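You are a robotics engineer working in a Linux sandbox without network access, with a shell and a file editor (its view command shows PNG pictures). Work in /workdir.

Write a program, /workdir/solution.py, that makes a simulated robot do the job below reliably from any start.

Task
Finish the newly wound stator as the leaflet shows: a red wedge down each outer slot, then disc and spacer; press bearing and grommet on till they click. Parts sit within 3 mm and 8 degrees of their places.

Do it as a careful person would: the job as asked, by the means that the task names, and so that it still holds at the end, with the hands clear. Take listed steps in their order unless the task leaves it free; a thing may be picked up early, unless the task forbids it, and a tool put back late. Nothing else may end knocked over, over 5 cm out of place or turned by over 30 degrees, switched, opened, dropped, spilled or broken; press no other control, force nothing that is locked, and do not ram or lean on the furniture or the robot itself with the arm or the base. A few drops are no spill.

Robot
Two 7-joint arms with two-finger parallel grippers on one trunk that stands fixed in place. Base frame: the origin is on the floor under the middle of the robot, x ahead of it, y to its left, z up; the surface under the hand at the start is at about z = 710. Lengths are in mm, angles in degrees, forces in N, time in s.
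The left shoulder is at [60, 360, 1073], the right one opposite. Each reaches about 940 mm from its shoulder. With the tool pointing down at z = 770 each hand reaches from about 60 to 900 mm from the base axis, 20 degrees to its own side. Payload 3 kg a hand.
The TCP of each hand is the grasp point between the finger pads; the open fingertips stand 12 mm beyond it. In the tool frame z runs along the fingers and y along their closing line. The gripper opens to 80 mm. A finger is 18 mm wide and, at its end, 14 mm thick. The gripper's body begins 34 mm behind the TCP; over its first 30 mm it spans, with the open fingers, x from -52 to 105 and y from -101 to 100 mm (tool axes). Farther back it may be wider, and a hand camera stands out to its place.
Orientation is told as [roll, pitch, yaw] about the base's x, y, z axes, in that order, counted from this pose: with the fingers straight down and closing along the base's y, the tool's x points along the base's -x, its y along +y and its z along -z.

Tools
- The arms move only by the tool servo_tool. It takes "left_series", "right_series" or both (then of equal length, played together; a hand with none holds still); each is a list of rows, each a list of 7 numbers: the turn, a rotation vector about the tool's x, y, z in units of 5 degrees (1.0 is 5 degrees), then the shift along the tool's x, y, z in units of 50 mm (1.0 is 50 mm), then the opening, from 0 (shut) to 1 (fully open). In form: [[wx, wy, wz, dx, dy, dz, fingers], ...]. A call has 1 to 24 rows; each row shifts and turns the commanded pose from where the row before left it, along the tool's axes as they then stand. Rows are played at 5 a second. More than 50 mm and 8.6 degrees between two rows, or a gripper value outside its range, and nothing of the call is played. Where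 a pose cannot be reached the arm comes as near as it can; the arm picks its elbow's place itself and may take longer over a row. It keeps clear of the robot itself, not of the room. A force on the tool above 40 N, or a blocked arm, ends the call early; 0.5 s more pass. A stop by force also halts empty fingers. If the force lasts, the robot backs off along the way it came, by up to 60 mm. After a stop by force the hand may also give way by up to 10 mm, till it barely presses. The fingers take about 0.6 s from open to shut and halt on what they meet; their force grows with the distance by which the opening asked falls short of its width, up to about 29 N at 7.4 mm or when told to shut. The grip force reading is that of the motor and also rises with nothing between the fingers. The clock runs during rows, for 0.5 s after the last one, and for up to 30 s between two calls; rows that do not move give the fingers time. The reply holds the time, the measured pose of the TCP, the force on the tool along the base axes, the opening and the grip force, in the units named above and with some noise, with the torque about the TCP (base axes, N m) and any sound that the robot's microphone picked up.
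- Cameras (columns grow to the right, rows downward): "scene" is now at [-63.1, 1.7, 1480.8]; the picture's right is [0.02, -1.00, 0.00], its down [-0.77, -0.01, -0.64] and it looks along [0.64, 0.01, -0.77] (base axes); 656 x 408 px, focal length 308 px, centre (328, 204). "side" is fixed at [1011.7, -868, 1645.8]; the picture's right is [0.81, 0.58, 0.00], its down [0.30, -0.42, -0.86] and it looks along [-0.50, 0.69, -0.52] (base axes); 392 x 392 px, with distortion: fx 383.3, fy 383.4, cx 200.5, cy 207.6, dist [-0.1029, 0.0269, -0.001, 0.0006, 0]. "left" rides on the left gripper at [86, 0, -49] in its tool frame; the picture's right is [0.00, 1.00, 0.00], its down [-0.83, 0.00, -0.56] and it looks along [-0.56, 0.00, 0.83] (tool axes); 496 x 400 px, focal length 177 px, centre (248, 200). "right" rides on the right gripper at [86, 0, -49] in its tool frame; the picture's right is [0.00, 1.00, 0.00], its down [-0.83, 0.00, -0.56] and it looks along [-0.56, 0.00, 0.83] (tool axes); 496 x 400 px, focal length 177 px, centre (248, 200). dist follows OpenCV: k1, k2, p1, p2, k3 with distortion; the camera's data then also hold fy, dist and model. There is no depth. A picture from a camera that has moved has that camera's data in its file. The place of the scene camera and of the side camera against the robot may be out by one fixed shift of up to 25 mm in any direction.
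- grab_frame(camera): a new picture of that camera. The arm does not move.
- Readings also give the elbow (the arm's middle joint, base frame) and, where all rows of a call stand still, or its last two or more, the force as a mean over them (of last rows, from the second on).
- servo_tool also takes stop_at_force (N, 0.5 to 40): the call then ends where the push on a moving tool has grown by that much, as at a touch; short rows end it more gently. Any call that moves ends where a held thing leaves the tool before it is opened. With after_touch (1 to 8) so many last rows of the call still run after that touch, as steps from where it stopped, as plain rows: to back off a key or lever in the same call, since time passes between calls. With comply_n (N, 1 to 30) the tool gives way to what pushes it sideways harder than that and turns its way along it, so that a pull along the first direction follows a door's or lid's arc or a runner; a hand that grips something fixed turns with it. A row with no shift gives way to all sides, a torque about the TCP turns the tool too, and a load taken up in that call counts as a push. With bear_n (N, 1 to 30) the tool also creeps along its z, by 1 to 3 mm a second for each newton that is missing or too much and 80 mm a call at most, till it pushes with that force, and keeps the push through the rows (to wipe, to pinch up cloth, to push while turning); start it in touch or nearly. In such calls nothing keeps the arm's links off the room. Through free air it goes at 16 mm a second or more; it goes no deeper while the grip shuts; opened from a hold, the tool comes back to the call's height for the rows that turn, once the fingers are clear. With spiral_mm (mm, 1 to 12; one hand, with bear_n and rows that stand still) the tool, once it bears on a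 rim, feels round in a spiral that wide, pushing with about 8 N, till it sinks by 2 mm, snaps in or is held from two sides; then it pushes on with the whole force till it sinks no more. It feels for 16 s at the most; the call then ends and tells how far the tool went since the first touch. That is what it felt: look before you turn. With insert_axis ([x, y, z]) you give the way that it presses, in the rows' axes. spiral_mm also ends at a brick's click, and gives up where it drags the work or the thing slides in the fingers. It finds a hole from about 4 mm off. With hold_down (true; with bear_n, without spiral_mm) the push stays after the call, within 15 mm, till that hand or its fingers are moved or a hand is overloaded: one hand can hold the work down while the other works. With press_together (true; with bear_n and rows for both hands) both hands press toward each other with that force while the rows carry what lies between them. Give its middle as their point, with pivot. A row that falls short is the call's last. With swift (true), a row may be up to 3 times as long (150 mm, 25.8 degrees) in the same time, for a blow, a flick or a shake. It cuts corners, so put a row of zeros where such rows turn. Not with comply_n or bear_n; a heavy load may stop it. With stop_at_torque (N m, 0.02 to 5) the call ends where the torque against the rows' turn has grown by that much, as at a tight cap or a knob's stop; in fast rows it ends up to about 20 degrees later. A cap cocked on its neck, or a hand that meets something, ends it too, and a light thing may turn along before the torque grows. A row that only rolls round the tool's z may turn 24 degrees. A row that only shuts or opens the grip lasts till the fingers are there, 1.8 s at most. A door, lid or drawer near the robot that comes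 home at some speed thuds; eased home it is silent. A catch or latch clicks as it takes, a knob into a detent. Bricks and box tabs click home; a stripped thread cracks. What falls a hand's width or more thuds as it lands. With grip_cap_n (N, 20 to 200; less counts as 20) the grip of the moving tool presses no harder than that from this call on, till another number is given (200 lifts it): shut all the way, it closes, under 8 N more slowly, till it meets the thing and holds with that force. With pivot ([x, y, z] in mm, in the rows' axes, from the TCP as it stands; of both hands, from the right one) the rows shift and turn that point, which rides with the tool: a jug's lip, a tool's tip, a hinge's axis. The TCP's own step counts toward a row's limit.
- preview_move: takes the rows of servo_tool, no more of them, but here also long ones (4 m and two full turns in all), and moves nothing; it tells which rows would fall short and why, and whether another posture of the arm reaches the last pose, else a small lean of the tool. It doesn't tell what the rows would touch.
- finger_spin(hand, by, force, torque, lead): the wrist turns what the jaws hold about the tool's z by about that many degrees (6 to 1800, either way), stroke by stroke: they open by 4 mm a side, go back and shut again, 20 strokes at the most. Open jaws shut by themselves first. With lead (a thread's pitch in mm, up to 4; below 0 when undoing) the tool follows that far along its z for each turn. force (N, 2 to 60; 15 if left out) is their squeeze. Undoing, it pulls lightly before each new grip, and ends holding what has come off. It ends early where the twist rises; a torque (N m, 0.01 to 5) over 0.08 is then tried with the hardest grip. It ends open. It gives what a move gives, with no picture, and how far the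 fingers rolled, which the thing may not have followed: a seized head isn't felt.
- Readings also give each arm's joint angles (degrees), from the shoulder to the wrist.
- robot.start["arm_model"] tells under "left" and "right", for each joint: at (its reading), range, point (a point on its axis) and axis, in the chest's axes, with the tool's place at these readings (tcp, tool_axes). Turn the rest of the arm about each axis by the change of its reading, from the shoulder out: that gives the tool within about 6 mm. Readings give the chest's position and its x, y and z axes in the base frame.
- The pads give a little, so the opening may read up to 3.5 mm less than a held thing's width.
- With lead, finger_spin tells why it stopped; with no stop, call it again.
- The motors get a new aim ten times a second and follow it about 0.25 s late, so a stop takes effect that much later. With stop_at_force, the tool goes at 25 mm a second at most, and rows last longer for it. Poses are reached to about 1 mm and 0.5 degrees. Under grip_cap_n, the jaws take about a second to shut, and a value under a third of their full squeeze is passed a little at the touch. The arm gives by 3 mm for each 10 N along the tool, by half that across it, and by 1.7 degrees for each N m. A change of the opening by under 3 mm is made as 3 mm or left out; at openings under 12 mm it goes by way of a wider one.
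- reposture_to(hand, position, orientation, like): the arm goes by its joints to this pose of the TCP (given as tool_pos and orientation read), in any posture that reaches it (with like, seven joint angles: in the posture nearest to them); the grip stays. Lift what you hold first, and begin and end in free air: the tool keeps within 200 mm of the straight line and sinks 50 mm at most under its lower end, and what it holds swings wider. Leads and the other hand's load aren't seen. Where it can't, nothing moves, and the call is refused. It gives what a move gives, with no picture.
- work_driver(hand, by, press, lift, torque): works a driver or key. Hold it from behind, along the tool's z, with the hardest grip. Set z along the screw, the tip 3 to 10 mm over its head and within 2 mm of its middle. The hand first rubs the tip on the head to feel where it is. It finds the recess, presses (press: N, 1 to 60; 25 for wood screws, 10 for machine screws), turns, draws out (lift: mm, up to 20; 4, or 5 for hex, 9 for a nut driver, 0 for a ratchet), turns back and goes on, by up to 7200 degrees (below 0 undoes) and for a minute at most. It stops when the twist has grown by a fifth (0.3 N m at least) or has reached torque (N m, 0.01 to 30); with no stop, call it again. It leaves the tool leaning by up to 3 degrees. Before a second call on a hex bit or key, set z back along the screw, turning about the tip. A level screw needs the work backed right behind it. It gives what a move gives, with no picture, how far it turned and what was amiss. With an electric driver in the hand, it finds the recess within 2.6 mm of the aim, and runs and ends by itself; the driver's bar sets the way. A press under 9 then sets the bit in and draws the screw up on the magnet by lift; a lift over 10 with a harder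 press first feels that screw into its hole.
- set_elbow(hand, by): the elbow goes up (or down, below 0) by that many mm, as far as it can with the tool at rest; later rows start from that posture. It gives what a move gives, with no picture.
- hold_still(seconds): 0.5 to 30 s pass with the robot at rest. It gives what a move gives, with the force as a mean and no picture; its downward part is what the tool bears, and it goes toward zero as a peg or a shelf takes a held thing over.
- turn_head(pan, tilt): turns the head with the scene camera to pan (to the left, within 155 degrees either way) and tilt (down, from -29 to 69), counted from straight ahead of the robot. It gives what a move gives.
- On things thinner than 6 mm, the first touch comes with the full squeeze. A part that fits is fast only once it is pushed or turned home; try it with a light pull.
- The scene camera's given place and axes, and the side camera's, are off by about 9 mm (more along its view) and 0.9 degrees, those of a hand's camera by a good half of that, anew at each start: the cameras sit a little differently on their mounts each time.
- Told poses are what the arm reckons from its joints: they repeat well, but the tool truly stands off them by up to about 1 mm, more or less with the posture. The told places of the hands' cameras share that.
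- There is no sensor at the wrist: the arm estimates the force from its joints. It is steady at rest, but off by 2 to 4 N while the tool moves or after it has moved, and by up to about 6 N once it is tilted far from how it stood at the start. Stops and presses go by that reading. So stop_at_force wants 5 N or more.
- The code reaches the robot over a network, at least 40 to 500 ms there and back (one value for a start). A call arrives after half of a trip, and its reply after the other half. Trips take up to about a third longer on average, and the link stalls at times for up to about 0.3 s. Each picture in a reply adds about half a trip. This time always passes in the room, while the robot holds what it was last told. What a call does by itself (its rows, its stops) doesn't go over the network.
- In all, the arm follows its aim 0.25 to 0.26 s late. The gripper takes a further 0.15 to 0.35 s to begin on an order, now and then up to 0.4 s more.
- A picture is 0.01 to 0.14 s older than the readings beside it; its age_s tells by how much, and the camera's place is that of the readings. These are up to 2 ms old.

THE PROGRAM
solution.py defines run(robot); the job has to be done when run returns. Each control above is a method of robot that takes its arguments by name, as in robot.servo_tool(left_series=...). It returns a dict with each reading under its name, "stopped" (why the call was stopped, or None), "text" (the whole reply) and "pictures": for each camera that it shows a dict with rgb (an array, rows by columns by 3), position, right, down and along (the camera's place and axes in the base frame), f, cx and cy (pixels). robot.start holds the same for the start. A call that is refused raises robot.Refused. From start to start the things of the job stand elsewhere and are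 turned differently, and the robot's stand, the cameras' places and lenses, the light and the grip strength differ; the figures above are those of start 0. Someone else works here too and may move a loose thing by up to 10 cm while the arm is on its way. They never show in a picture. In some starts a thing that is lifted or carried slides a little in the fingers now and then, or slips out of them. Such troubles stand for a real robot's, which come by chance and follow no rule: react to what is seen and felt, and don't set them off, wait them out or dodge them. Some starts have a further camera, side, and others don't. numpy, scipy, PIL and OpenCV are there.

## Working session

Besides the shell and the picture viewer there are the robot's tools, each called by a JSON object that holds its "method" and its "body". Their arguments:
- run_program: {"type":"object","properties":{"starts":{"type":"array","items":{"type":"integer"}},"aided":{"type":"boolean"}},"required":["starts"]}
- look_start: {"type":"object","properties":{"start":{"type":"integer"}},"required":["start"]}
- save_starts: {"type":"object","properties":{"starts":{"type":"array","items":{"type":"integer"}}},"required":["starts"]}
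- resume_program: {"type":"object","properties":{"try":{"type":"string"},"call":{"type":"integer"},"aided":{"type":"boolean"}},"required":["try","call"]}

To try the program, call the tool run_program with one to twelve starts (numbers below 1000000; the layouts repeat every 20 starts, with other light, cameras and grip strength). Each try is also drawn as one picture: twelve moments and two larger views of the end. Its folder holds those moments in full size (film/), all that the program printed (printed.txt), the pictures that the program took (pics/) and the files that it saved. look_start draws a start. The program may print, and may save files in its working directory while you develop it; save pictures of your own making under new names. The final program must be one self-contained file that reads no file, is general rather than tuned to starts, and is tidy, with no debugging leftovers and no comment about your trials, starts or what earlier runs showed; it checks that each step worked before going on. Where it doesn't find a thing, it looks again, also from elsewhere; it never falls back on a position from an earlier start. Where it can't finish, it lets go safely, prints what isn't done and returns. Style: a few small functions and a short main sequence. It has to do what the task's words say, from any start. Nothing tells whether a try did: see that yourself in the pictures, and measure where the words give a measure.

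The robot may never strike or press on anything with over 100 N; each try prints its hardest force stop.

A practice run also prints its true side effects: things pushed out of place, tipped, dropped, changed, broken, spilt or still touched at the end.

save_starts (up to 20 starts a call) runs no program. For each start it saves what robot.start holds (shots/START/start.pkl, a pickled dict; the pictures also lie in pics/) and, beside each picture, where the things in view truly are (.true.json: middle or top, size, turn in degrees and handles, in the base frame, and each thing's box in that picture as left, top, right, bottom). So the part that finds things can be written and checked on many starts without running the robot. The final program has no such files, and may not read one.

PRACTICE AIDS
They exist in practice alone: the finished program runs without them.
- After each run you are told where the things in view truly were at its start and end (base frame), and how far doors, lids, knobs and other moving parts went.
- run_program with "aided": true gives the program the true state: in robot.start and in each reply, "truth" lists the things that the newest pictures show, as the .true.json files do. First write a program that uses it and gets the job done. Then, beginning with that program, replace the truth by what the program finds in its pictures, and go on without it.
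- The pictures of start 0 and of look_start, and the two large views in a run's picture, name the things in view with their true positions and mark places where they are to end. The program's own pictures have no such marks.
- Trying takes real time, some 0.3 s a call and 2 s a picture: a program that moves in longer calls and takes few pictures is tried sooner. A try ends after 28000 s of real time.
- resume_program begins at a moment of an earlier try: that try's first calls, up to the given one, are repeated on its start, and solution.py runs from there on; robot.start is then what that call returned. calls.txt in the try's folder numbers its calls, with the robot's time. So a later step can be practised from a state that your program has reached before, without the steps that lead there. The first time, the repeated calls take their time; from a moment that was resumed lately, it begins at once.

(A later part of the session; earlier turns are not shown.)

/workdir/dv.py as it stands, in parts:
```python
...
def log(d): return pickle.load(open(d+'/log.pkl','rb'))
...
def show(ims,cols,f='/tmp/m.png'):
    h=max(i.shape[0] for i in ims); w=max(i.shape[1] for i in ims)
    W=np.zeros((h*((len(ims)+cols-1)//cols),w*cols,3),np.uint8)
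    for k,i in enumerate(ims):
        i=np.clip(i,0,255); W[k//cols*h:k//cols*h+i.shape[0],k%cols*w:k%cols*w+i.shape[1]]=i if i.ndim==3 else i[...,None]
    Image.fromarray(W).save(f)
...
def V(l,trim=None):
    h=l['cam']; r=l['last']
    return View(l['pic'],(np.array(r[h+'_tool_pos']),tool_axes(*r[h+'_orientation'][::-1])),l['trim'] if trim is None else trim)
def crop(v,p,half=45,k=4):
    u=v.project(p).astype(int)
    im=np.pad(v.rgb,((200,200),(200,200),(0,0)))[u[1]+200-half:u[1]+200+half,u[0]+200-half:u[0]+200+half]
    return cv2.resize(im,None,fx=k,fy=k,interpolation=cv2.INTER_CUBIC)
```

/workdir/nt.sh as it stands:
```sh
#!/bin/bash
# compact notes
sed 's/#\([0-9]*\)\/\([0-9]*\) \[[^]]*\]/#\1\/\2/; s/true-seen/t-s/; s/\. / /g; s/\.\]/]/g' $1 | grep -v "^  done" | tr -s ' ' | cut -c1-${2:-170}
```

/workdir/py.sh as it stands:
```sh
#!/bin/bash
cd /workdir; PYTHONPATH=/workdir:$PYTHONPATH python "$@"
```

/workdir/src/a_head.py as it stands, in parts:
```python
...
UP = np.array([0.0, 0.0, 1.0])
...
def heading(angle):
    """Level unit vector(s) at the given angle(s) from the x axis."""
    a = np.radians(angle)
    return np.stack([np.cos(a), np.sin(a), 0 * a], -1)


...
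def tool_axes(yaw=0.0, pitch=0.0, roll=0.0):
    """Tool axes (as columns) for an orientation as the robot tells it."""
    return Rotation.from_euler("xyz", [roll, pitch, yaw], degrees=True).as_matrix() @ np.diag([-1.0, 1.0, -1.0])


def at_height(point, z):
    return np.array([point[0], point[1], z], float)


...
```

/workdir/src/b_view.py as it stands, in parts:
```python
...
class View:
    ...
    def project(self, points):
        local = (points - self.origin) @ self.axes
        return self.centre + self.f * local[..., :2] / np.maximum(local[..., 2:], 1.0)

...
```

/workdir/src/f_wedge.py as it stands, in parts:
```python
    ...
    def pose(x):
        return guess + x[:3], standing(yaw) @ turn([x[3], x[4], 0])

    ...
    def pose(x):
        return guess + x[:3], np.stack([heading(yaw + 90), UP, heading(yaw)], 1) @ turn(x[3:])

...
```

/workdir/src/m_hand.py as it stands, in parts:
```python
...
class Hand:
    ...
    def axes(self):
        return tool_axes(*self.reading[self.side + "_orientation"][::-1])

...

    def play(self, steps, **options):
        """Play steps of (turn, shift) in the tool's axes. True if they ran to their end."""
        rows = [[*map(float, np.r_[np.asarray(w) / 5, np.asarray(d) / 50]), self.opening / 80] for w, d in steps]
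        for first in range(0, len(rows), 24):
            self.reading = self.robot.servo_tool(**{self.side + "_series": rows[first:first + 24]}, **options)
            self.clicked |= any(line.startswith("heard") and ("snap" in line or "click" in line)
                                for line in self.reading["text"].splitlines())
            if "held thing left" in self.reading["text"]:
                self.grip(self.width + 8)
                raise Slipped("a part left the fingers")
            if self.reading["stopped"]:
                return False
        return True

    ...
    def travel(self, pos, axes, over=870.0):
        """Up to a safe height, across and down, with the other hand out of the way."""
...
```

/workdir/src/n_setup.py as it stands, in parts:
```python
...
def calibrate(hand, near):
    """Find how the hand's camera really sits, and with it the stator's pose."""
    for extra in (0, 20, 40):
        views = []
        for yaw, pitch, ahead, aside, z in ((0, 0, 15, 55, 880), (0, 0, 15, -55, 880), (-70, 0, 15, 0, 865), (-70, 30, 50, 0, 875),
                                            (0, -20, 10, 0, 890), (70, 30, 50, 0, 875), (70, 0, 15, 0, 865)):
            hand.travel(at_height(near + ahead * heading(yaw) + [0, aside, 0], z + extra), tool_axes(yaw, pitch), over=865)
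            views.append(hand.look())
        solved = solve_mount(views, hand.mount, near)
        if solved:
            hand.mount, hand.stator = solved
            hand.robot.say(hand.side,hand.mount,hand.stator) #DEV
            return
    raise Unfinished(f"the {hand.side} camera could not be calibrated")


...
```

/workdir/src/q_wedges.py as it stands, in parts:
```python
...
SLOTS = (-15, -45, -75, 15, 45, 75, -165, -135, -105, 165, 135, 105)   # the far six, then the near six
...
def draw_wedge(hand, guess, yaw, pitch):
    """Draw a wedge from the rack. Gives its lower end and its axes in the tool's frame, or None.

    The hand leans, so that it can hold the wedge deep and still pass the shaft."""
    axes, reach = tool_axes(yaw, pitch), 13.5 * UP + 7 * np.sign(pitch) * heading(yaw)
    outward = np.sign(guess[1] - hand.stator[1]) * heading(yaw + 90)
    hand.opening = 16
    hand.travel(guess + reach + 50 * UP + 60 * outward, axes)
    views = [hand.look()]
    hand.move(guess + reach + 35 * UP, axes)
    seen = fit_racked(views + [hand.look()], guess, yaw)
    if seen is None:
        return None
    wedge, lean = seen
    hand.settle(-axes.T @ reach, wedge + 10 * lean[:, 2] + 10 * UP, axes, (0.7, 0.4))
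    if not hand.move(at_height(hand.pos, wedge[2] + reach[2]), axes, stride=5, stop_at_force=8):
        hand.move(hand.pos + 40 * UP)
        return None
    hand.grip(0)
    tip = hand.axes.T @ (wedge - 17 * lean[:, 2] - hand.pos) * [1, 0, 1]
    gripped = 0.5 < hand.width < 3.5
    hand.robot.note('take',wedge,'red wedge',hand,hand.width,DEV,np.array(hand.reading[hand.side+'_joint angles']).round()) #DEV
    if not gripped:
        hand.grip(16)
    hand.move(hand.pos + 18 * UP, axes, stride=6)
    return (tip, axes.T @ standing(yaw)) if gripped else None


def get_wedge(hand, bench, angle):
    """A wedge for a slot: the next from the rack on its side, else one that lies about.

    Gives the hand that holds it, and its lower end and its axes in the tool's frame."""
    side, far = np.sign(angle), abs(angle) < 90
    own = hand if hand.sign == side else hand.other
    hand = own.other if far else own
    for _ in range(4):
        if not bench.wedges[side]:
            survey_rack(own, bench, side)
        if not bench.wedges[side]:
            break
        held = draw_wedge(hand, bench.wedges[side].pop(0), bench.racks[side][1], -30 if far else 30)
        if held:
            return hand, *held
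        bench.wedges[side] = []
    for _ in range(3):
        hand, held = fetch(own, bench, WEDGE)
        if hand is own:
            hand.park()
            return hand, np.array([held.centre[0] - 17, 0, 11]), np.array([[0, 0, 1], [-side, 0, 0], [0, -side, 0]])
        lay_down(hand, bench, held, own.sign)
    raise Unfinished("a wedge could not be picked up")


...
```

```bash
cd /workdir; python - <<'E'
p='src/m_hand.py'; s=open(p).read()
s=s.replace('''    def play(self, steps''','''    def spare_reach(self, pos, axes):
        """How much farther the wrist could be from the shoulder at this pose."""
        return 803 - np.linalg.norm(pos - 210 * axes[:, 2] - [60, 360 * self.sign, 1073])

    def play(self, steps''')
open(p,'w').write(s)
p='src/n_setup.py'; s=open(p).read()
s=s.replace('''            hand.travel(at_height(near + ahead * heading(yaw) + [0, aside, 0], z + extra), tool_axes(yaw, pitch), over=865)
''','''            pos = at_height(near + ahead * heading(yaw) + [0, aside, 0], z + extra)
            while pitch > 0 and hand.spare_reach(pos, tool_axes(yaw, pitch)) < 20:
                pos, pitch = pos - 6 * heading(yaw), pitch - 5
            hand.travel(pos, tool_axes(yaw, pitch), over=865)
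''')
open(p,'w').write(s)
p='src/q_wedges.py'; s=open(p).read()
s=s.replace('''    outward = np.sign(guess[1] - hand.stator[1]) * heading(yaw + 90)
''','')
s=s.replace("guess + reach + 50 * UP + 60 * outward","guess + reach + 55 * UP + 60 * hand.sign * heading(yaw + 90)")
s=s.replace('''    hand = own.other if far else own
''','''    farthest = at_height(bench.middle, 790) + 62 * heading(15 * side), tool_axes(-75 * side, -30)
    hand = own.other if far and own.other.spare_reach(*farthest) > 0 else own   # the own wrist would be folded tight
''')
open(p,'w').write(s)
E
cat > /tmp/b.py <<'E'
from dv import *
for sx,sy in ((565,-100),(615,-50),(615,-100)):
    side=-1; p,A=np.array([sx,sy,790])+62*heading(15*side),tool_axes(-75*side,-30)
    print(803-np.linalg.norm(p-210*A[:,2]-[60,360,1073]))
E
./py.sh /tmp/b.py; ./build.sh dev
```

```text
7.4924832740721286
6.848977855835869
-27.122490549959934
```

{"method": "run_program", "body": {"starts": [36,32,21,23,26,27,34,38], "aided": true}}

```text
start 36: the program ran to its end; ended at 712 s after 459 calls; force stops 0; side effects: none; picture: runs/025_start36/film.png
truly, at the start (base frame, mm): long red wedge middle [513.0, -220.0, 735.0], turned -90.0 degrees; long red wedge middle [513.0, 116.0, 735.0], turned -90.0 degrees; long red wedge middle [513.0, 84.0, 735.0], turned -90.0 degrees; long red wedge middle [513.0, 52.0, 735.0], turned -90.0 degrees; long red wedge middle [513.0, 20.0, 735.0], turned -90.0 degrees; green insulating disc middle [597.0, 145.0, 731.0], turned -90.0 degrees; brass spacer middle [561.0, 45.0, 723.0], turned 130.0 degrees; orange sealed bearing middle [565.0, -324.0, 723.0], turned -179.0 degrees; black grommet middle [601.0, -383.0, 725.0], turned 41.0 degrees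; wedge and disc board middle [565.0, 100.0, 720.0], turned -90.0 degrees; stator leaflet middle [756.0, -48.0, 844.0], turned -90.0 degrees; copper wire middle [680.0, 383.0, 718.0]; wedge and bearing board middle [565.0, -300.0, 720.0], turned -90.0 degrees; newly wound stator middle [565.0, -100.0, 781.0], turned -90.0 degrees; work cloth middle [928.0, 144.0, 711.0], its own corners [[647.0, 541.0, 712.0], [697.0, -273.0, 710.0], [1175.0, -211.0, 710.0], [1165.0, 525.0, 711.0]], 100% lying open; wedging block middle [565.0, -100.0, 730.0], turned -90.0 degrees
truly, at the end (base frame, mm): long red wedge middle [548.0, -41.0, 767.0], turned -74.0 degrees; long red wedge middle [624.0, -115.0, 767.0], turned -15.0 degrees; long red wedge middle [521.0, -57.0, 767.0], turned -44.0 degrees; long red wedge middle [609.0, -143.0, 767.0], turned -44.0 degrees; long red wedge middle [505.0, -85.0, 767.0], turned -14.0 degrees; long red wedge middle [581.0, -160.0, 767.0], turned -74.0 degrees; long red wedge middle [580.0, -41.0, 767.0], turned -104.0 degrees; long red wedge middle [505.0, -117.0, 767.0], turned -164.0 degrees; long red wedge middle [608.0, -56.0, 767.0], turned -134.0 degrees; long red wedge middle [522.0, -145.0, 767.0], turned -134.0 degrees; long red wedge middle [624.0, -84.0, 767.0], turned -164.0 degrees; long red wedge middle [550.0, -160.0, 767.0], turned -104.0 degrees; green insulating disc middle [564.0, -100.0, 773.0], turned -90.0 degrees; brass spacer middle [565.0, -100.0, 783.0], turned 170.0 degrees; orange sealed bearing middle [565.0, -100.0, 794.0], turned 180.0 degrees; black grommet middle [565.0, -100.0, 835.0], turned 38.0 degrees
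The stator is finished.

start 32: the program ran to its end; ended at 513 s after 419 calls; force stops 9, the hardest at 47 N; side effects: none; picture: runs/025_start32/film.png
truly, at the start (base frame, mm): long red wedge middle [563.0, 230.0, 735.0], turned -90.0 degrees; long red wedge middle [563.0, -170.0, 735.0], turned -90.0 degrees; long red wedge middle [563.0, 198.0, 735.0], turned -90.0 degrees; long red wedge middle [563.0, -202.0, 735.0], turned -90.0 degrees; long red wedge middle [563.0, 166.0, 735.0], turned -90.0 degrees; long red wedge middle [563.0, -234.0, 735.0], turned -90.0 degrees; long red wedge middle [563.0, 134.0, 735.0], turned -90.0 degrees; long red wedge middle [563.0, -266.0, 735.0], turned -90.0 degrees; long red wedge middle [563.0, 102.0, 735.0], turned -90.0 degrees; long red wedge middle [563.0, -298.0, 735.0], turned -90.0 degrees; long red wedge middle [563.0, 70.0, 735.0], turned -90.0 degrees; long red wedge middle [563.0, -330.0, 735.0], turned -90.0 degrees; green insulating disc middle [647.0, 195.0, 731.0], turned -90.0 degrees; brass spacer middle [627.0, 75.0, 723.0], turned 78.0 degrees; orange sealed bearing middle [618.0, -228.0, 723.0], turned 16.0 degrees; black grommet middle [527.0, -233.0, 722.0], turned 157.0 degrees
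truly, at the end (base frame, mm): long red wedge middle [563.0, 230.0, 735.0], turned -90.0 degrees; long red wedge middle [563.0, 198.0, 735.0], turned -90.0 degrees; long red wedge middle [447.0, -202.0, 714.0], turned -90.0 degrees; long red wedge middle [626.0, 8.0, 767.0], turned -105.0 degrees; long red wedge middle [627.0, -111.0, 767.0], turned -74.0 degrees; long red wedge middle [654.0, -8.0, 767.0], turned -134.0 degrees; long red wedge middle [563.0, -299.0, 735.0], turned -90.0 degrees; long red wedge middle [671.0, -35.0, 756.0], turned -164.0 degrees; long red wedge middle [563.0, -331.0, 735.0], turned -90.0 degrees; green insulating disc middle [647.0, 195.0, 731.0], turned -90.0 degrees; brass spacer middle [627.0, 75.0, 723.0], turned 78.0 degrees; orange sealed bearing middle [617.0, -228.0, 723.0], turned 17.0 degrees; black grommet middle [527.0, -233.0, 722.0], turned 156.0 degrees; copper wire middle [730.0, 433.0, 718.0]; wedge and bearing board middle [614.0, -250.0, 720.0], turned -90.0 degrees; wire spool middle [450.0, 894.0, 785.0], turned -90.0 degrees
Stopped: a wedge does not go into its slot. Not done: wedges, disc, spacer, bearing, grommet.

start 21: the program ran to its end; ended at 511 s after 386 calls; force stops 2, the hardest at 40 N; side effects: none; picture: runs/025_start21/film.png
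truly, at the start (base frame, mm): long red wedge middle [456.0, -18.0, 735.0], turned -92.0 degrees; long red wedge middle [455.0, -50.0, 735.0], turned -92.0 degrees; long red wedge middle [463.0, 284.0, 735.0], turned -90.0 degrees; long red wedge middle [463.0, 252.0, 735.0], turned -90.0 degrees; long red wedge middle [463.0, 220.0, 735.0], turned -90.0 degrees; green insulating disc middle [547.0, 345.0, 731.0], turned -90.0 degrees; brass spacer middle [541.0, 226.0, 723.0], turned -179.0 degrees; orange sealed bearing middle [511.0, -209.0, 721.0], turned 121.0 degrees; black grommet middle [597.0, -90.0, 721.0], turned -69.0 degrees; wedge and disc board middle [515.0, 300.0, 720.0], turned -90.0 degrees; wedge and bearing board middle [505.0, -100.0, 720.0], turned -92.0 degrees; copper wire middle [630.0, 583.0, 718.0]; newly wound stator middle [515.0, 100.0, 781.0], turned -90.0 degrees; stator leaflet middle [706.0, 152.0, 844.0], turned -90.0 degrees; wedging block middle [515.0, 100.0, 730.0], turned -90.0 degrees
truly, at the end (base frame, mm): long red wedge middle [463.0, 380.0, 735.0], turned -90.0 degrees; long red wedge middle [345.0, -54.0, 714.0], turned -90.0 degrees; long red wedge middle [555.0, 53.0, 767.0], turned -45.0 degrees; long red wedge middle [528.0, 37.0, 767.0], turned -75.0 degrees; long red wedge middle [528.0, 156.0, 767.0], turned -105.0 degrees; long red wedge middle [452.0, -116.0, 735.0], turned -92.0 degrees; long red wedge middle [556.0, 140.0, 762.0], turned -135.0 degrees; long red wedge middle [452.0, -149.0, 735.0], turned -92.0 degrees; long red wedge middle [572.0, 112.0, 767.0], turned -165.0 degrees; green insulating disc middle [547.0, 345.0, 731.0], turned -90.0 degrees; brass spacer middle [541.0, 226.0, 723.0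], turned -179.0 degrees; orange sealed bearing middle [512.0, -210.0, 721.0], turned 119.0 degrees; black grommet middle [597.0, -90.0, 721.0], turned -68.0 degrees; copper wire middle [630.0, 583.0, 718.0]; wedge and disc board middle [515.0, 300.0, 720.0], turned -90.0 degrees
truly, parts that move: red side cutters handle turns from 0 (shut) to 38 (open) degrees: -0 at the start, -0 to -0 on the way, -0 at the end
Stopped: a wedge does not go into its slot. Not done: wedges, disc, spacer, bearing, grommet.

start 23: the program ran to its end; ended at 845 s after 469 calls; force stops 0; side effects: none; picture: runs/025_start23/film.png
truly, at the start (base frame, mm): long red wedge middle [463.0, -20.0, 735.0], turned -90.0 degrees; long red wedge middle [463.0, -52.0, 735.0], turned -90.0 degrees; long red wedge middle [456.0, 315.0, 735.0], turned -88.0 degrees; long red wedge middle [457.0, 283.0, 735.0], turned -88.0 degrees; long red wedge middle [458.0, 251.0, 735.0], turned -88.0 degrees; long red wedge middle [459.0, 219.0, 735.0], turned -88.0 degrees; long red wedge middle [463.0, -180.0, 735.0], turned -90.0 degrees; green insulating disc middle [539.0, 347.0, 731.0], turned -88.0 degrees; brass spacer middle [537.0, 229.0, 723.0], turned -3.0 degrees; orange sealed bearing middle [423.0, -192.0, 720.0], turned -174.0 degrees; black grommet middle [423.0, -135.0, 721.0], turned -76.0 degrees; wedge and bearing board middle [515.0, -100.0, 720.0], turned -90.0 degrees; newly wound stator middle [515.0, 100.0, 781.0], turned -90.0 degrees; wedge and disc board middle [509.0, 301.0, 720.0], turned -88.0 degrees; wedging block middle [515.0, 100.0, 730.0], turned -90.0 degrees; stator leaflet middle [706.0, 152.0, 844.0], turned -90.0 degrees
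truly, at the end (base frame, mm): long red wedge middle [497.0, 159.0, 767.0], turned -74.0 degrees; long red wedge middle [575.0, 86.0, 767.0], turned -13.0 degrees; long red wedge middle [470.0, 142.0, 767.0], turned -44.0 degrees; long red wedge middle [560.0, 58.0, 767.0], turned -43.0 degrees; long red wedge middle [455.0, 114.0, 767.0], turned -14.0 degrees; long red wedge middle [533.0, 41.0, 767.0], turned -73.0 degrees; long red wedge middle [529.0, 160.0, 767.0], turned -103.0 degrees; long red wedge middle [455.0, 82.0, 767.0], turned -163.0 degrees; long red wedge middle [557.0, 145.0, 767.0], turned -133.0 degrees; long red wedge middle [472.0, 55.0, 767.0], turned -133.0 degrees; long red wedge middle [574.0, 118.0, 767.0], turned -163.0 degrees; long red wedge middle [500.0, 40.0, 767.0], turned -106.0 degrees; green insulating disc middle [515.0, 101.0, 773.0], turned -87.0 degrees; brass spacer middle [515.0, 101.0, 783.0], turned 53.0 degrees; orange sealed bearing middle [515.0, 100.0, 794.0], turned -173.0 degrees; black grommet middle [515.0, 100.0, 835.0], turned -79.0 degrees
truly, parts that move: red side cutters handle turns from 0 (shut) to 38 (open) degrees: -0 at the start, -0 to -0 on the way, -0 at the end
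The stator is finished.

start 26: the program ran to its end; ended at 734 s after 467 calls; force stops 0; side effects: none; picture: runs/025_start26/film.png
truly, at the start (base frame, mm): long red wedge middle [513.0, -170.0, 735.0], turned -90.0 degrees; long red wedge middle [513.0, -202.0, 735.0], turned -90.0 degrees; long red wedge middle [513.0, 166.0, 735.0], turned -90.0 degrees; long red wedge middle [513.0, -234.0, 735.0], turned -90.0 degrees; long red wedge middle [513.0, 134.0, 735.0], turned -90.0 degrees; long red wedge middle [513.0, 102.0, 735.0], turned -90.0 degrees; long red wedge middle [513.0, 70.0, 735.0], turned -90.0 degrees; green insulating disc middle [597.0, 195.0, 731.0], turned -90.0 degrees; brass spacer middle [563.0, 97.0, 723.0], turned 82.0 degrees; orange sealed bearing middle [569.0, -217.0, 723.0], turned -131.0 degrees; black grommet middle [680.0, -256.0, 717.0], turned 45.0 degrees; wedge and disc board middle [565.0, 150.0, 720.0], turned -90.0 degrees; newly wound stator middle [565.0, -50.0, 781.0], turned -90.0 degrees; stator leaflet middle [756.0, 2.0, 844.0], turned -90.0 degrees; wedging block middle [565.0, -50.0, 730.0], turned -90.0 degrees; wedge and bearing board middle [565.0, -250.0, 720.0], turned -90.0 degrees
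truly, at the end (base frame, mm): long red wedge middle [550.0, 10.0, 767.0], turned -76.0 degrees; long red wedge middle [625.0, -67.0, 767.0], turned -16.0 degrees; long red wedge middle [523.0, -6.0, 767.0], turned -46.0 degrees; long red wedge middle [608.0, -94.0, 767.0], turned -46.0 degrees; long red wedge middle [506.0, -33.0, 767.0], turned -16.0 degrees; long red wedge middle [581.0, -110.0, 767.0], turned -75.0 degrees; long red wedge middle [582.0, 9.0, 767.0], turned -106.0 degrees; long red wedge middle [506.0, -65.0, 767.0], turned -166.0 degrees; long red wedge middle [609.0, -7.0, 767.0], turned -136.0 degrees; long red wedge middle [521.0, -93.0, 767.0], turned -136.0 degrees; long red wedge middle [548.0, -110.0, 767.0], turned -105.0 degrees; green insulating disc middle [565.0, -50.0, 773.0], turned -90.0 degrees; brass spacer middle [565.0, -50.0, 783.0], turned 122.0 degrees; orange sealed bearing middle [565.0, -50.0, 794.0], turned -104.0 degrees; black grommet middle [565.0, -50.0, 835.0], turned 68.0 degrees; copper wire middle [680.0, 433.0, 718.0]
truly, parts that move: red side cutters handle turns from 0 (shut) to 38 (open) degrees: -0 at the start, -0 to -0 on the way, -0 at the end
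The stator is finished.

start 27: the program ran to its end; ended at 973 s after 633 calls; force stops 0; side effects: none; picture: runs/025_start27/film.png
truly, at the start (base frame, mm): long red wedge middle [463.0, 330.0, 735.0], turned -90.0 degrees; long red wedge middle [463.0, -70.0, 735.0], turned -90.0 degrees; long red wedge middle [463.0, 298.0, 735.0], turned -90.0 degrees; long red wedge middle [463.0, -102.0, 735.0], turned -90.0 degrees; long red wedge middle [463.0, 266.0, 735.0], turned -90.0 degrees; long red wedge middle [463.0, -134.0, 735.0], turned -90.0 degrees; long red wedge middle [463.0, 234.0, 735.0], turned -90.0 degrees; long red wedge middle [463.0, -166.0, 735.0], turned -90.0 degrees; long red wedge middle [463.0, 202.0, 735.0], turned -90.0 degrees; long red wedge middle [463.0, -198.0, 735.0], turned -90.0 degrees; long red wedge middle [463.0, 170.0, 735.0], turned -90.0 degrees; long red wedge middle [463.0, -230.0, 735.0], turned -90.0 degrees; green insulating disc middle [547.0, 295.0, 731.0], turned -90.0 degrees; brass spacer middle [547.0, 200.0, 723.0], turned -90.0 degrees; orange sealed bearing middle [516.0, -240.0, 723.0], turned 161.0 degrees; black grommet middle [632.0, -205.0, 717.0], turned -135.0 degrees
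truly, at the end (base frame, mm): long red wedge middle [499.0, 109.0, 767.0], turned -75.0 degrees; long red wedge middle [575.0, 35.0, 767.0], turned -15.0 degrees; long red wedge middle [471.0, 94.0, 767.0], turned -44.0 degrees; long red wedge middle [500.0, -10.0, 767.0], turned -105.0 degrees; long red wedge middle [456.0, 65.0, 767.0], turned -16.0 degrees; long red wedge middle [559.0, 7.0, 767.0], turned -45.0 degrees; long red wedge middle [531.0, 110.0, 767.0], turned -105.0 degrees; long red wedge middle [532.0, -9.0, 767.0], turned -75.0 degrees; long red wedge middle [559.0, 94.0, 767.0], turned -134.0 degrees; long red wedge middle [456.0, 34.0, 767.0], turned -162.0 degrees; long red wedge middle [575.0, 67.0, 767.0], turned -165.0 degrees; long red wedge middle [472.0, 6.0, 767.0], turned -134.0 degrees; green insulating disc middle [515.0, 50.0, 773.0], turned -92.0 degrees; brass spacer middle [515.0, 50.0, 783.0], turned -115.0 degrees; orange sealed bearing middle [515.0, 50.0, 794.0], turned 160.0 degrees; black grommet middle [515.0, 50.0, 835.0], turned -157.0 degrees
The stator is finished.

start 34: the program ran to its end; ended at 919 s after 566 calls; force stops 1, the hardest at 40 N; side effects: none; picture: runs/025_start34/film.png
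truly, at the start (base frame, mm): long red wedge middle [513.0, 330.0, 735.0], turned -90.0 degrees; long red wedge middle [509.0, -62.0, 735.0], turned -89.0 degrees; long red wedge middle [513.0, 298.0, 735.0], turned -90.0 degrees; long red wedge middle [509.0, -94.0, 735.0], turned -89.0 degrees; long red wedge middle [513.0, 266.0, 735.0], turned -90.0 degrees; long red wedge middle [510.0, -126.0, 735.0], turned -89.0 degrees; long red wedge middle [513.0, 234.0, 735.0], turned -90.0 degrees; long red wedge middle [513.0, 202.0, 735.0], turned -90.0 degrees; long red wedge middle [513.0, 170.0, 735.0], turned -90.0 degrees; long red wedge middle [511.0, -222.0, 735.0], turned -89.0 degrees; green insulating disc middle [597.0, 295.0, 731.0], turned -90.0 degrees; brass spacer middle [598.0, 170.0, 723.0], turned -78.0 degrees; orange sealed bearing middle [568.0, -131.0, 723.0], turned -8.0 degrees; black grommet middle [475.0, -177.0, 722.0], turned -158.0 degrees; newly wound stator middle [565.0, 50.0, 781.0], turned -90.0 degrees; wedge and bearing board middle [562.0, -142.0, 720.0], turned -89.0 degrees
truly, at the end (base frame, mm): long red wedge middle [524.0, 96.0, 767.0], turned -48.0 degrees; long red wedge middle [507.0, 69.0, 767.0], turned -17.0 degrees; long red wedge middle [607.0, 5.0, 767.0], turned -48.0 degrees; long red wedge middle [552.0, 111.0, 767.0], turned -78.0 degrees; long red wedge middle [578.0, -10.0, 767.0], turned -78.0 degrees; long red wedge middle [584.0, 109.0, 767.0], turned -108.0 degrees; long red wedge middle [505.0, 37.0, 767.0], turned -168.0 degrees; long red wedge middle [612.0, 92.0, 758.0], turned -138.0 degrees; long red wedge middle [520.0, 9.0, 767.0], turned -138.0 degrees; long red wedge middle [625.0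, 64.0, 767.0], turned -168.0 degrees; long red wedge middle [547.0, -8.0, 767.0], turned -108.0 degrees; green insulating disc middle [597.0, 295.0, 731.0], turned -90.0 degrees; brass spacer middle [598.0, 170.0, 723.0], turned -78.0 degrees; orange sealed bearing middle [568.0, -131.0, 723.0], turned -8.0 degrees; black grommet middle [475.0, -177.0, 722.0], turned -159.0 degrees; copper wire middle [680.0, 533.0, 718.0]
truly, parts that move: red side cutters handle turns from 0 (shut) to 38 (open) degrees: -0 at the start, -0 to -0 on the way, -0 at the end
Stopped: the right hand could not get to [696.  83. 907.]. Not done: wedges, disc, spacer, bearing, grommet.

start 38: the program ran to its end; ended at 504 s after 371 calls; force stops 0; side effects: none; picture: runs/025_start38/film.png
truly, at the start (base frame, mm): long red wedge middle [463.0, 330.0, 735.0], turned -90.0 degrees; long red wedge middle [463.0, -70.0, 735.0], turned -90.0 degrees; long red wedge middle [463.0, 298.0, 735.0], turned -90.0 degrees; long red wedge middle [463.0, 266.0, 735.0], turned -90.0 degrees; long red wedge middle [463.0, 234.0, 735.0], turned -90.0 degrees; long red wedge middle [463.0, 202.0, 735.0], turned -90.0 degrees; long red wedge middle [463.0, 170.0, 735.0], turned -90.0 degrees; green insulating disc middle [547.0, 295.0, 731.0], turned -90.0 degrees; brass spacer middle [563.0, 160.0, 723.0], turned 140.0 degrees; orange sealed bearing middle [594.0, -167.0, 723.0], turned -83.0 degrees; black grommet middle [424.0, -65.0, 721.0], turned -163.0 degrees; wedge and disc board middle [515.0, 250.0, 720.0], turned -90.0 degrees; newly wound stator middle [515.0, 50.0, 781.0], turned -90.0 degrees; wedging block middle [515.0, 50.0, 730.0], turned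 -90.0 degrees; wedge and bearing board middle [515.0, -150.0, 720.0], turned -90.0 degrees; copper wire middle [630.0, 533.0, 718.0]
truly, at the end (base frame, mm): long red wedge middle [462.0, 325.0, 735.0], turned -89.0 degrees; long red wedge middle [349.0, -100.0, 714.0], turned -90.0 degrees; long red wedge middle [585.0, 134.0, 711.0], turned -173.0 degrees; long red wedge middle [532.0, -10.0, 767.0], turned -74.0 degrees; long red wedge middle [530.0, 110.0, 767.0], turned -104.0 degrees; long red wedge middle [463.0, -164.0, 735.0], turned -90.0 degrees; long red wedge middle [462.0, -196.0, 735.0], turned -90.0 degrees; long red wedge middle [574.0, 67.0, 767.0], turned -164.0 degrees; green insulating disc middle [546.0, 293.0, 731.0], turned -89.0 degrees; brass spacer middle [564.0, 158.0, 723.0], turned 140.0 degrees; orange sealed bearing middle [594.0, -166.0, 723.0], turned -83.0 degrees; black grommet middle [424.0, -65.0, 721.0], turned -161.0 degrees; copper wire middle [630.0, 533.0, 718.0]; wedge and disc board middle [515.0, 247.0, 720.0], turned -89.0 degrees
truly, parts that move: red side cutters handle turns from 0 (shut) to 38 (open) degrees: -0 at the start, -0 to -0 on the way, -0 at the end
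Stopped: a wedge does not go into its slot. Not done: wedges, disc, spacer, bearing, grommet.
```

```bash
cd /workdir; cat > wn.sh <<'E'
#!/bin/bash
# wedge notes, compact
./nt.sh runs/$1/notes.txt 260 | sed -E 's/ \[ ?-?[0-9]+ -?[0-9]+ -?[0-9]+ [0-9]+ -?[0-9]+ -?[0-9]+ -?[0-9]+\]$//; s/settle [0-9]+//; s/ tilt / t/; s/; the commanded.*//' | cut -c1-${2:-120}
E
chmod +x wn.sh; ./wn.sh 025_start32 | sed -n 3,75p
```

```text
left [ 89.6 -4.1 -53.7 -25.8 -26.9 87 ] [615.5 -49.8 768.3 0 0 -0 ]
take #54/20 t-s [-0.9 -0.1 0.5] t0 1.6 rack 0.9 [-0.5 0.6 0 ] 
 slid [-0 -0.1 1.1] #57/21 t-s [-0.6 0.6 -0.7] t0 face 115 held 0.69
 slot -15 0 5 depth 7.8 [-0.4 -0.2 -7.8] [615.3 -49.1 768.5 -0 ] 
take #71/23 t-s [ 0.1 -0.2 -0.4] t0 1.6 rack 0.86 [0.4 1.4 0.8] 
#73 ['heard: thud', 'stopped in row 8 (left hand): the held thing left the tool
SLIPPED
slots face 182 0.24/0 -0.06/14 -0.19/-8 -0.05/-8 -0.08/-8 -0.16/-8 -0.07/-6 -0.02/2 -0.21/-8 -0.05/-8 -0.03/-8 -0.21/-8
take #89/29 t-s [-0.7 0.1 0.7] t0 1.6 rack 0.93 [-0.7 -0.7 -1.6] 
 slid [ 0 -0.1 2.9] #92/30 t-s [-2.3 0.3 -2.1] t0 face 123 held 0.9
 slot -45 0 5 depth 1.4 [-0.3 -0.7 -1.4] [615.4 -49.7 768.4 -0.1] 
 slid [0 0 2.5] #98/31 t-s [-1.9 -0.2 -1.9] t0 face 125 held 0.89
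 slot -45 1 5 depth 7.7 [ 0.7 -0.3 -7.7] [615.5 -49.4 768 0 ] 
take #112/33 t-s [-1.1 0.2 1 ] t0 1.6 rack 0.87 [-1 0.5 0 ] 
 slid [ 0 -0.2 2.3] #115/34 t-s [-1.3 -0.8 -1.6] t0 face 114 held 0.85
 slot -75 0 5 depth 7.3 [ 0.7 0.4 -7.3] [615.5 -49.7 768.4 -0.2] 
take #131/36 t-s [-0.7 -0.5 0.8] t0 1.6 rack 0.87 [-0.8 0.8 -0.8] 
 slid [-0 0.1 1.7] #134/37 t-s [-0.3 -0.5 -1.6] t0 face 108 held 0.93
 slot 15 0 5 depth 8.2 [ 0.3 -0.1 -8.2] [615.7 -50 768.5 -0.3] 
take #152/39 t-s [-0 -0.7 0.3] t0 1.6 rack 0.86 [-0.3 0.1 -0 ] 
 slid [-0 0.2 2.5] #155/40 t-s [ 0.9 -0.8 -2.9] t1 face 110 held 0.89
 slot 45 0 5 depth 3.3 [-0.3 0.3 -3.3] [615.8 -50 768.6 -0.2] 
 slot 45 0 8 depth 3.4 [-0.1 0.5 -3.4] [615.8 -50 768.6 -0.2]
 slid [-0 0 2.4] #162/41 t-s [ 0.8 -1.1 -2.6] t0 face 111 held 0.88
 slot 45 1 5 depth 8.7 [ 0.3 -0.5 -8.7] [616 -49.7 768.5 -0.5] 
take #180/43 t-s [-0.6 -0.7 -0.1] t0 1.6 rack 0.85 [0.1 0.1 0.7] 
 slid [-0 0.1 0 ] #183/44 t-s [-0.2 -0.6 -0.8] t0 face 113 held 0.79
 slot 75 0 5 depth 7.8 [-0.2 0.1 -7.8] [615.7 -49.6 768.8 -0.7] 
slots face 181 0.30/-2 0.47/0 0.40/0 0.10/3 -0.03/-8 0.33/0 -0.08/-6 -0.03/-8 -0.15/-8 -0.05/-8 -0.07/-8 -0.21/-8
take #206/50 t-s [-0.7 -0.5 0 ] t0 1.6 rack 0.87 [-0 -0.3 1.4] 
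 slid [0 0.1 1.1] #209/51 t-s [ 0.7 -0.4 -1.3] t0 face 103 held 0.95
 slot 15 0 5 depth -1.2 [-0.5 0.4 1.2] [615.8 -50 768.4 -0.7] 
 slid [0 0.1 1.3] #222/52 t-s [ 0.6 -0.3 -1.4] t1 face 103 held 0.93
 slot 15 1 5 depth 0.5 [-0.2 0.7 -0.5] [615.2 -50.3 768.3 -0.9] 
 slid [ 0 -0 1.5] #234/53 t-s [ 1.1 -0.3 -1.6] t0 face 105 held 0.94
 slot 15 2 5 depth 0.8 [-0.1 0.8 -0.8] [615 -50.2 768.5 -1.2] 
 slid [ 0 -0.1 1.6] #246/54 t-s [ 0.2 -0.5 -1.6] t1 face 107 held 0.92
 slot 15 3 5 depth 0.6 [-1.1 0.7 -0.6] [614.2 -50.3 768.5 0.1] 
 slid [0 0 1.6] #254/55 t-s [ 0.1 -0.7 -1.2] t0 face 104 held 0.92
 slot 15 4 5 depth 0.4 [ 0.2 0.8 -0.4] [614.4 -50.2 768.5 0.2] 
 slid [0 0 1.5] #266/56 t-s [ 0.8 -0.5 -1.9] t1 face 106 held 0.93
 slot 15 5 5 depth -5.1 [0.1 0.8 5.1] [613.9 -50.5 768.4 0.4] 
 slid [ 0 -0 1.3] #278/57 t-s [ 0.6 -1.1 -1.2] t0 face 103 held 0.93
 slot 15 6 5 depth 0.9 [-0.5 0.5 -0.9] [613.4 -50.7 768.6 -0.1] 
 slid [ 0 -0 1.6] #283/58 t-s [ 1.3 -0 -1.5] t0 face 105 held 0.96
 slot 15 7 5 depth 0.9 [-0 0.9 -0.9] [613.2 -50.9 768.6 0 ] 
 slid [-0 0.1 1.5] #295/59 t-s [ 0.2 -1 -1.4] t0 face 101 held 0.94
 slot 15 8 5 depth 0.6 [-0.2 0.8 -0.6] [612.2 -51.4 768.3 0.1] 
 slid [-0 0 1.3] #306/60 t-s [ 0.5 -0.6 -1.5] t1 face 105 held 0.95
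 slot 15 9 5 depth 0.7 [ 0.8 0.4 -0.7] [612 -51.3 768.4 0.2] 
 slid [0 0 1.6] #318/61 t-s [ 0.9 -1.2 -1.4] t1 face 104 held 0.94
 slot 15 10 5 depth -5.1 [-1.1 1.3 5.1] [612.1 -51.4 768.4 0.3] 
 slid [ 0 -0.1 1.8] #331/62 t-s [ 1.4 -0.5 -1.1] t1 face 104 held 0.94
 slot 15 11 5 depth 0.5 [-0.6 0.5 -0.5] [611.2 -51.4 768.1 0.3] 
 slid [0 0 1.6] #335/63 t-s [ 0.5 -0.4 -1 ] t1 face 100 held 0.93
 slot 15 12 5 depth 0.9 [ 1.2 1.3 -0.9] [611.5 -51.4 768.4 0.4] 
 slid [0 0.1 1.9] #349/64 t-s [ 1.2 -0.5 -1.3] t2 face 103 held 0.94
 slot 15 13 5 depth -5.4 [-0 1.3 5.4] [610.9 -51.5 768.4 0.5] 
 slid [-0 -0 1.6] #356/65 t-s [ 0.6 -1.2 -0.8] t1 face 102 held 0.93
 slot 15 14 5 depth 0.8 [-0.3 0.6 -0.8] [610.6 -51.7 768.3 0.5] 
 slid [-0 -0.1 1.6] #360/66 t-s [ 1.2 -0.4 -1.7] t1 face 103 held 0.96
 slot 15 15 5 depth 0.9 [-0.5 -0.9 -0.9] [610.6 -51.7 768.6 0.5] 
 slid [ 0 -0.2 1.8] #374/67 t-s [ 1.3 -1 -1.3] t1 face 104 held 0.94
 slot 15 16 5 depth 1.4 [ 0.2 0.3 -1.4] [611.2 -51.2 768.7 0.8] 
 slid [0 0.1 1.7] #378/68 t-s [ 0.8 -0.4 -0.7] t1 face 103 held 0.94
 slot 15 17 5 depth -0.8 [0 0.8 0.8] [611.2 -51.5 768.5 0.7] 
 slid [0 0 1.7] #383/69 t-s [ 1.9 -0.7 -1.7] t1 face 108 held 0.93
 slot 15 18 5 depth -6.7 [0.5 0.4 6.7] [611.1 -51.7 768.1 0.6] 
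 slid [-0 0 1.7] #387/70 t-s [ 1.5 -0.3 -1.9] t1 face 103 held 0.95
 slot 15 19 5 depth 1.0 [-0.3 0.6 -1 ] [611.2 -51.7 768.5 0.7] 
 slid [ 0 -0.1 1.7] #392/71 t-s [ 0.8 -1 -2 ] t1 face 105 held 0.94
 slot 15 20 5 depth -5.2 [0.3 0.8 5.2] [611.3 -51.6 768.6 0.7] 
 slid [ 0 -0 1.6] #399/72 t-s [ 1 -0.9 -1.4] t1 face 107 held 0.95
```

```bash
cd /workdir; for s in 21 38 34; do echo == $s; ./wn.sh 025_start$s 150 | grep -E "^slots|SLIP|pushed|heard|TRAVEL|survey|inspect" | head -14; done; cat > /tmp/a.py <<'E'
from dv import *
L=log('runs/025_start32')
ims=[]
for k in range(45,49):
    v=V(L[k]); c=at_height(L[k]['stator'],775); im=v.rgb.copy()
    for a in SLOTS:
        u=v.project(L[k]['stator'][:3]+62*heading(a-0.5)+11*UP).astype(int); im[u[1],u[0]]=(0,255,0)
    v.rgb=im; ims.append(crop(v,c,90,3)*1.0)
show([255*(i/255)**0.7 for i in ims],2)
E
./py.sh /tmp/a.py
```

```text
== 21
slots face 175 0.35/1 0.45/0 0.38/0 0.24/2 -0.01/-8 0.41/-0 -0.05/-8 -0.02/1 -0.24/-8 -0.06/-8 -0.05/-8 -0.24/-8
slots face 178 0.44/-1 0.39/2 0.37/0 0.25/2 0.00/-6 0.38/0 -0.05/-6 -0.02/-8 -0.25/-8 -0.05/-8 -0.05/-8 -0.21/-8
TRAVEL FAILED [342.2 -54 770 ] [339.7 -55.8 774.2] None [44.6, 18.7, 2.0, 151.2, -3.7, 10.8, 50.3]
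== 38
slots face 178 0.43/-1 0.43/-2 0.47/-2 0.44/-0 0.10/2 0.42/0 -0.03/-7 -0.03/2 -0.25/-8 -0.01/-6 -0.05/-8 -0.38/-8
slots face 177 0.43/0 0.43/-0 0.46/0 0.42/0 -0.03/-8 0.47/1 -0.03/-8 -0.03/-8 -0.26/-8 -0.03/-8 -0.03/-8 -0.26/-8
== 34
slots face 178 0.42/2 0.44/1 0.44/-0 0.15/4 0.04/4 0.37/-0 0.01/16 -0.01/4 -0.28/-8 0.00/18 -0.02/-8 -0.21/-8
 pushed 15 -0.09990861496430625
slots face 177 0.42/2 0.46/2 0.45/0 0.25/4 0.27/5 0.39/0 0.01/18 0.02/0 -0.28/-8 0.01/18 -0.02/-8 -0.21/-7
 pushed 15 0.10018276982088992
 pushed 45 -2.7999634459466733
 survey wedge 0.48[ 43 42 778] 0.48[ 43 42 778] 0.23[ 22 54 774] -0.17[ 2 50 773]
 inspect wedge #342/80 t-s [ 1.1 0.4 -0.2] t94 score 0.48 [-3.5 1.3 9.3] [0.0, -0.1, -20.4]
 inspect wedge #348/83 t-s [ 1.4 1.6 -2 ] t94 score 0.48 [-0.2 -1.7 9.8] [0.0, 0.3, 60.3]
 inspect wedge #364/86 t-s [0 0.6 0 ] t94 score 0.50 [-2.5 1.3 9.6] [-0.3, 0.0, -80.0]
 inspect wedge #370/89 t-s [ 0.7 0.6 -0.2] t94 score 0.49 [-2.7 1.5 9.5] [0.0, 0.0, -75.0]
 inspect wedge #376/92 t-s [ 0.9 2 -1.3] t94 score 0.49 [-0.3 -1.8 9.8] [0.0, -0.2, 59.9]
 inspect wedge #392/95 t-s [ 0.4 0.1 -1 ] t90 score 0.57 [-0.3 2.2 9.8] [0.0, -0.1, 0.0]
 inspect wedge #406/98 t-s [-31.7 45.6 -0.6] t90 score 0.39 [0.1 2.5 9.7] [0.1, -0.1, 0.0]
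 inspect wedge #420/101 t-s [-9.7 8.9 -6 ] t0 score 0.03 [-2.1 1.1 9.7] [0.0, -0.2, 5.1]
```

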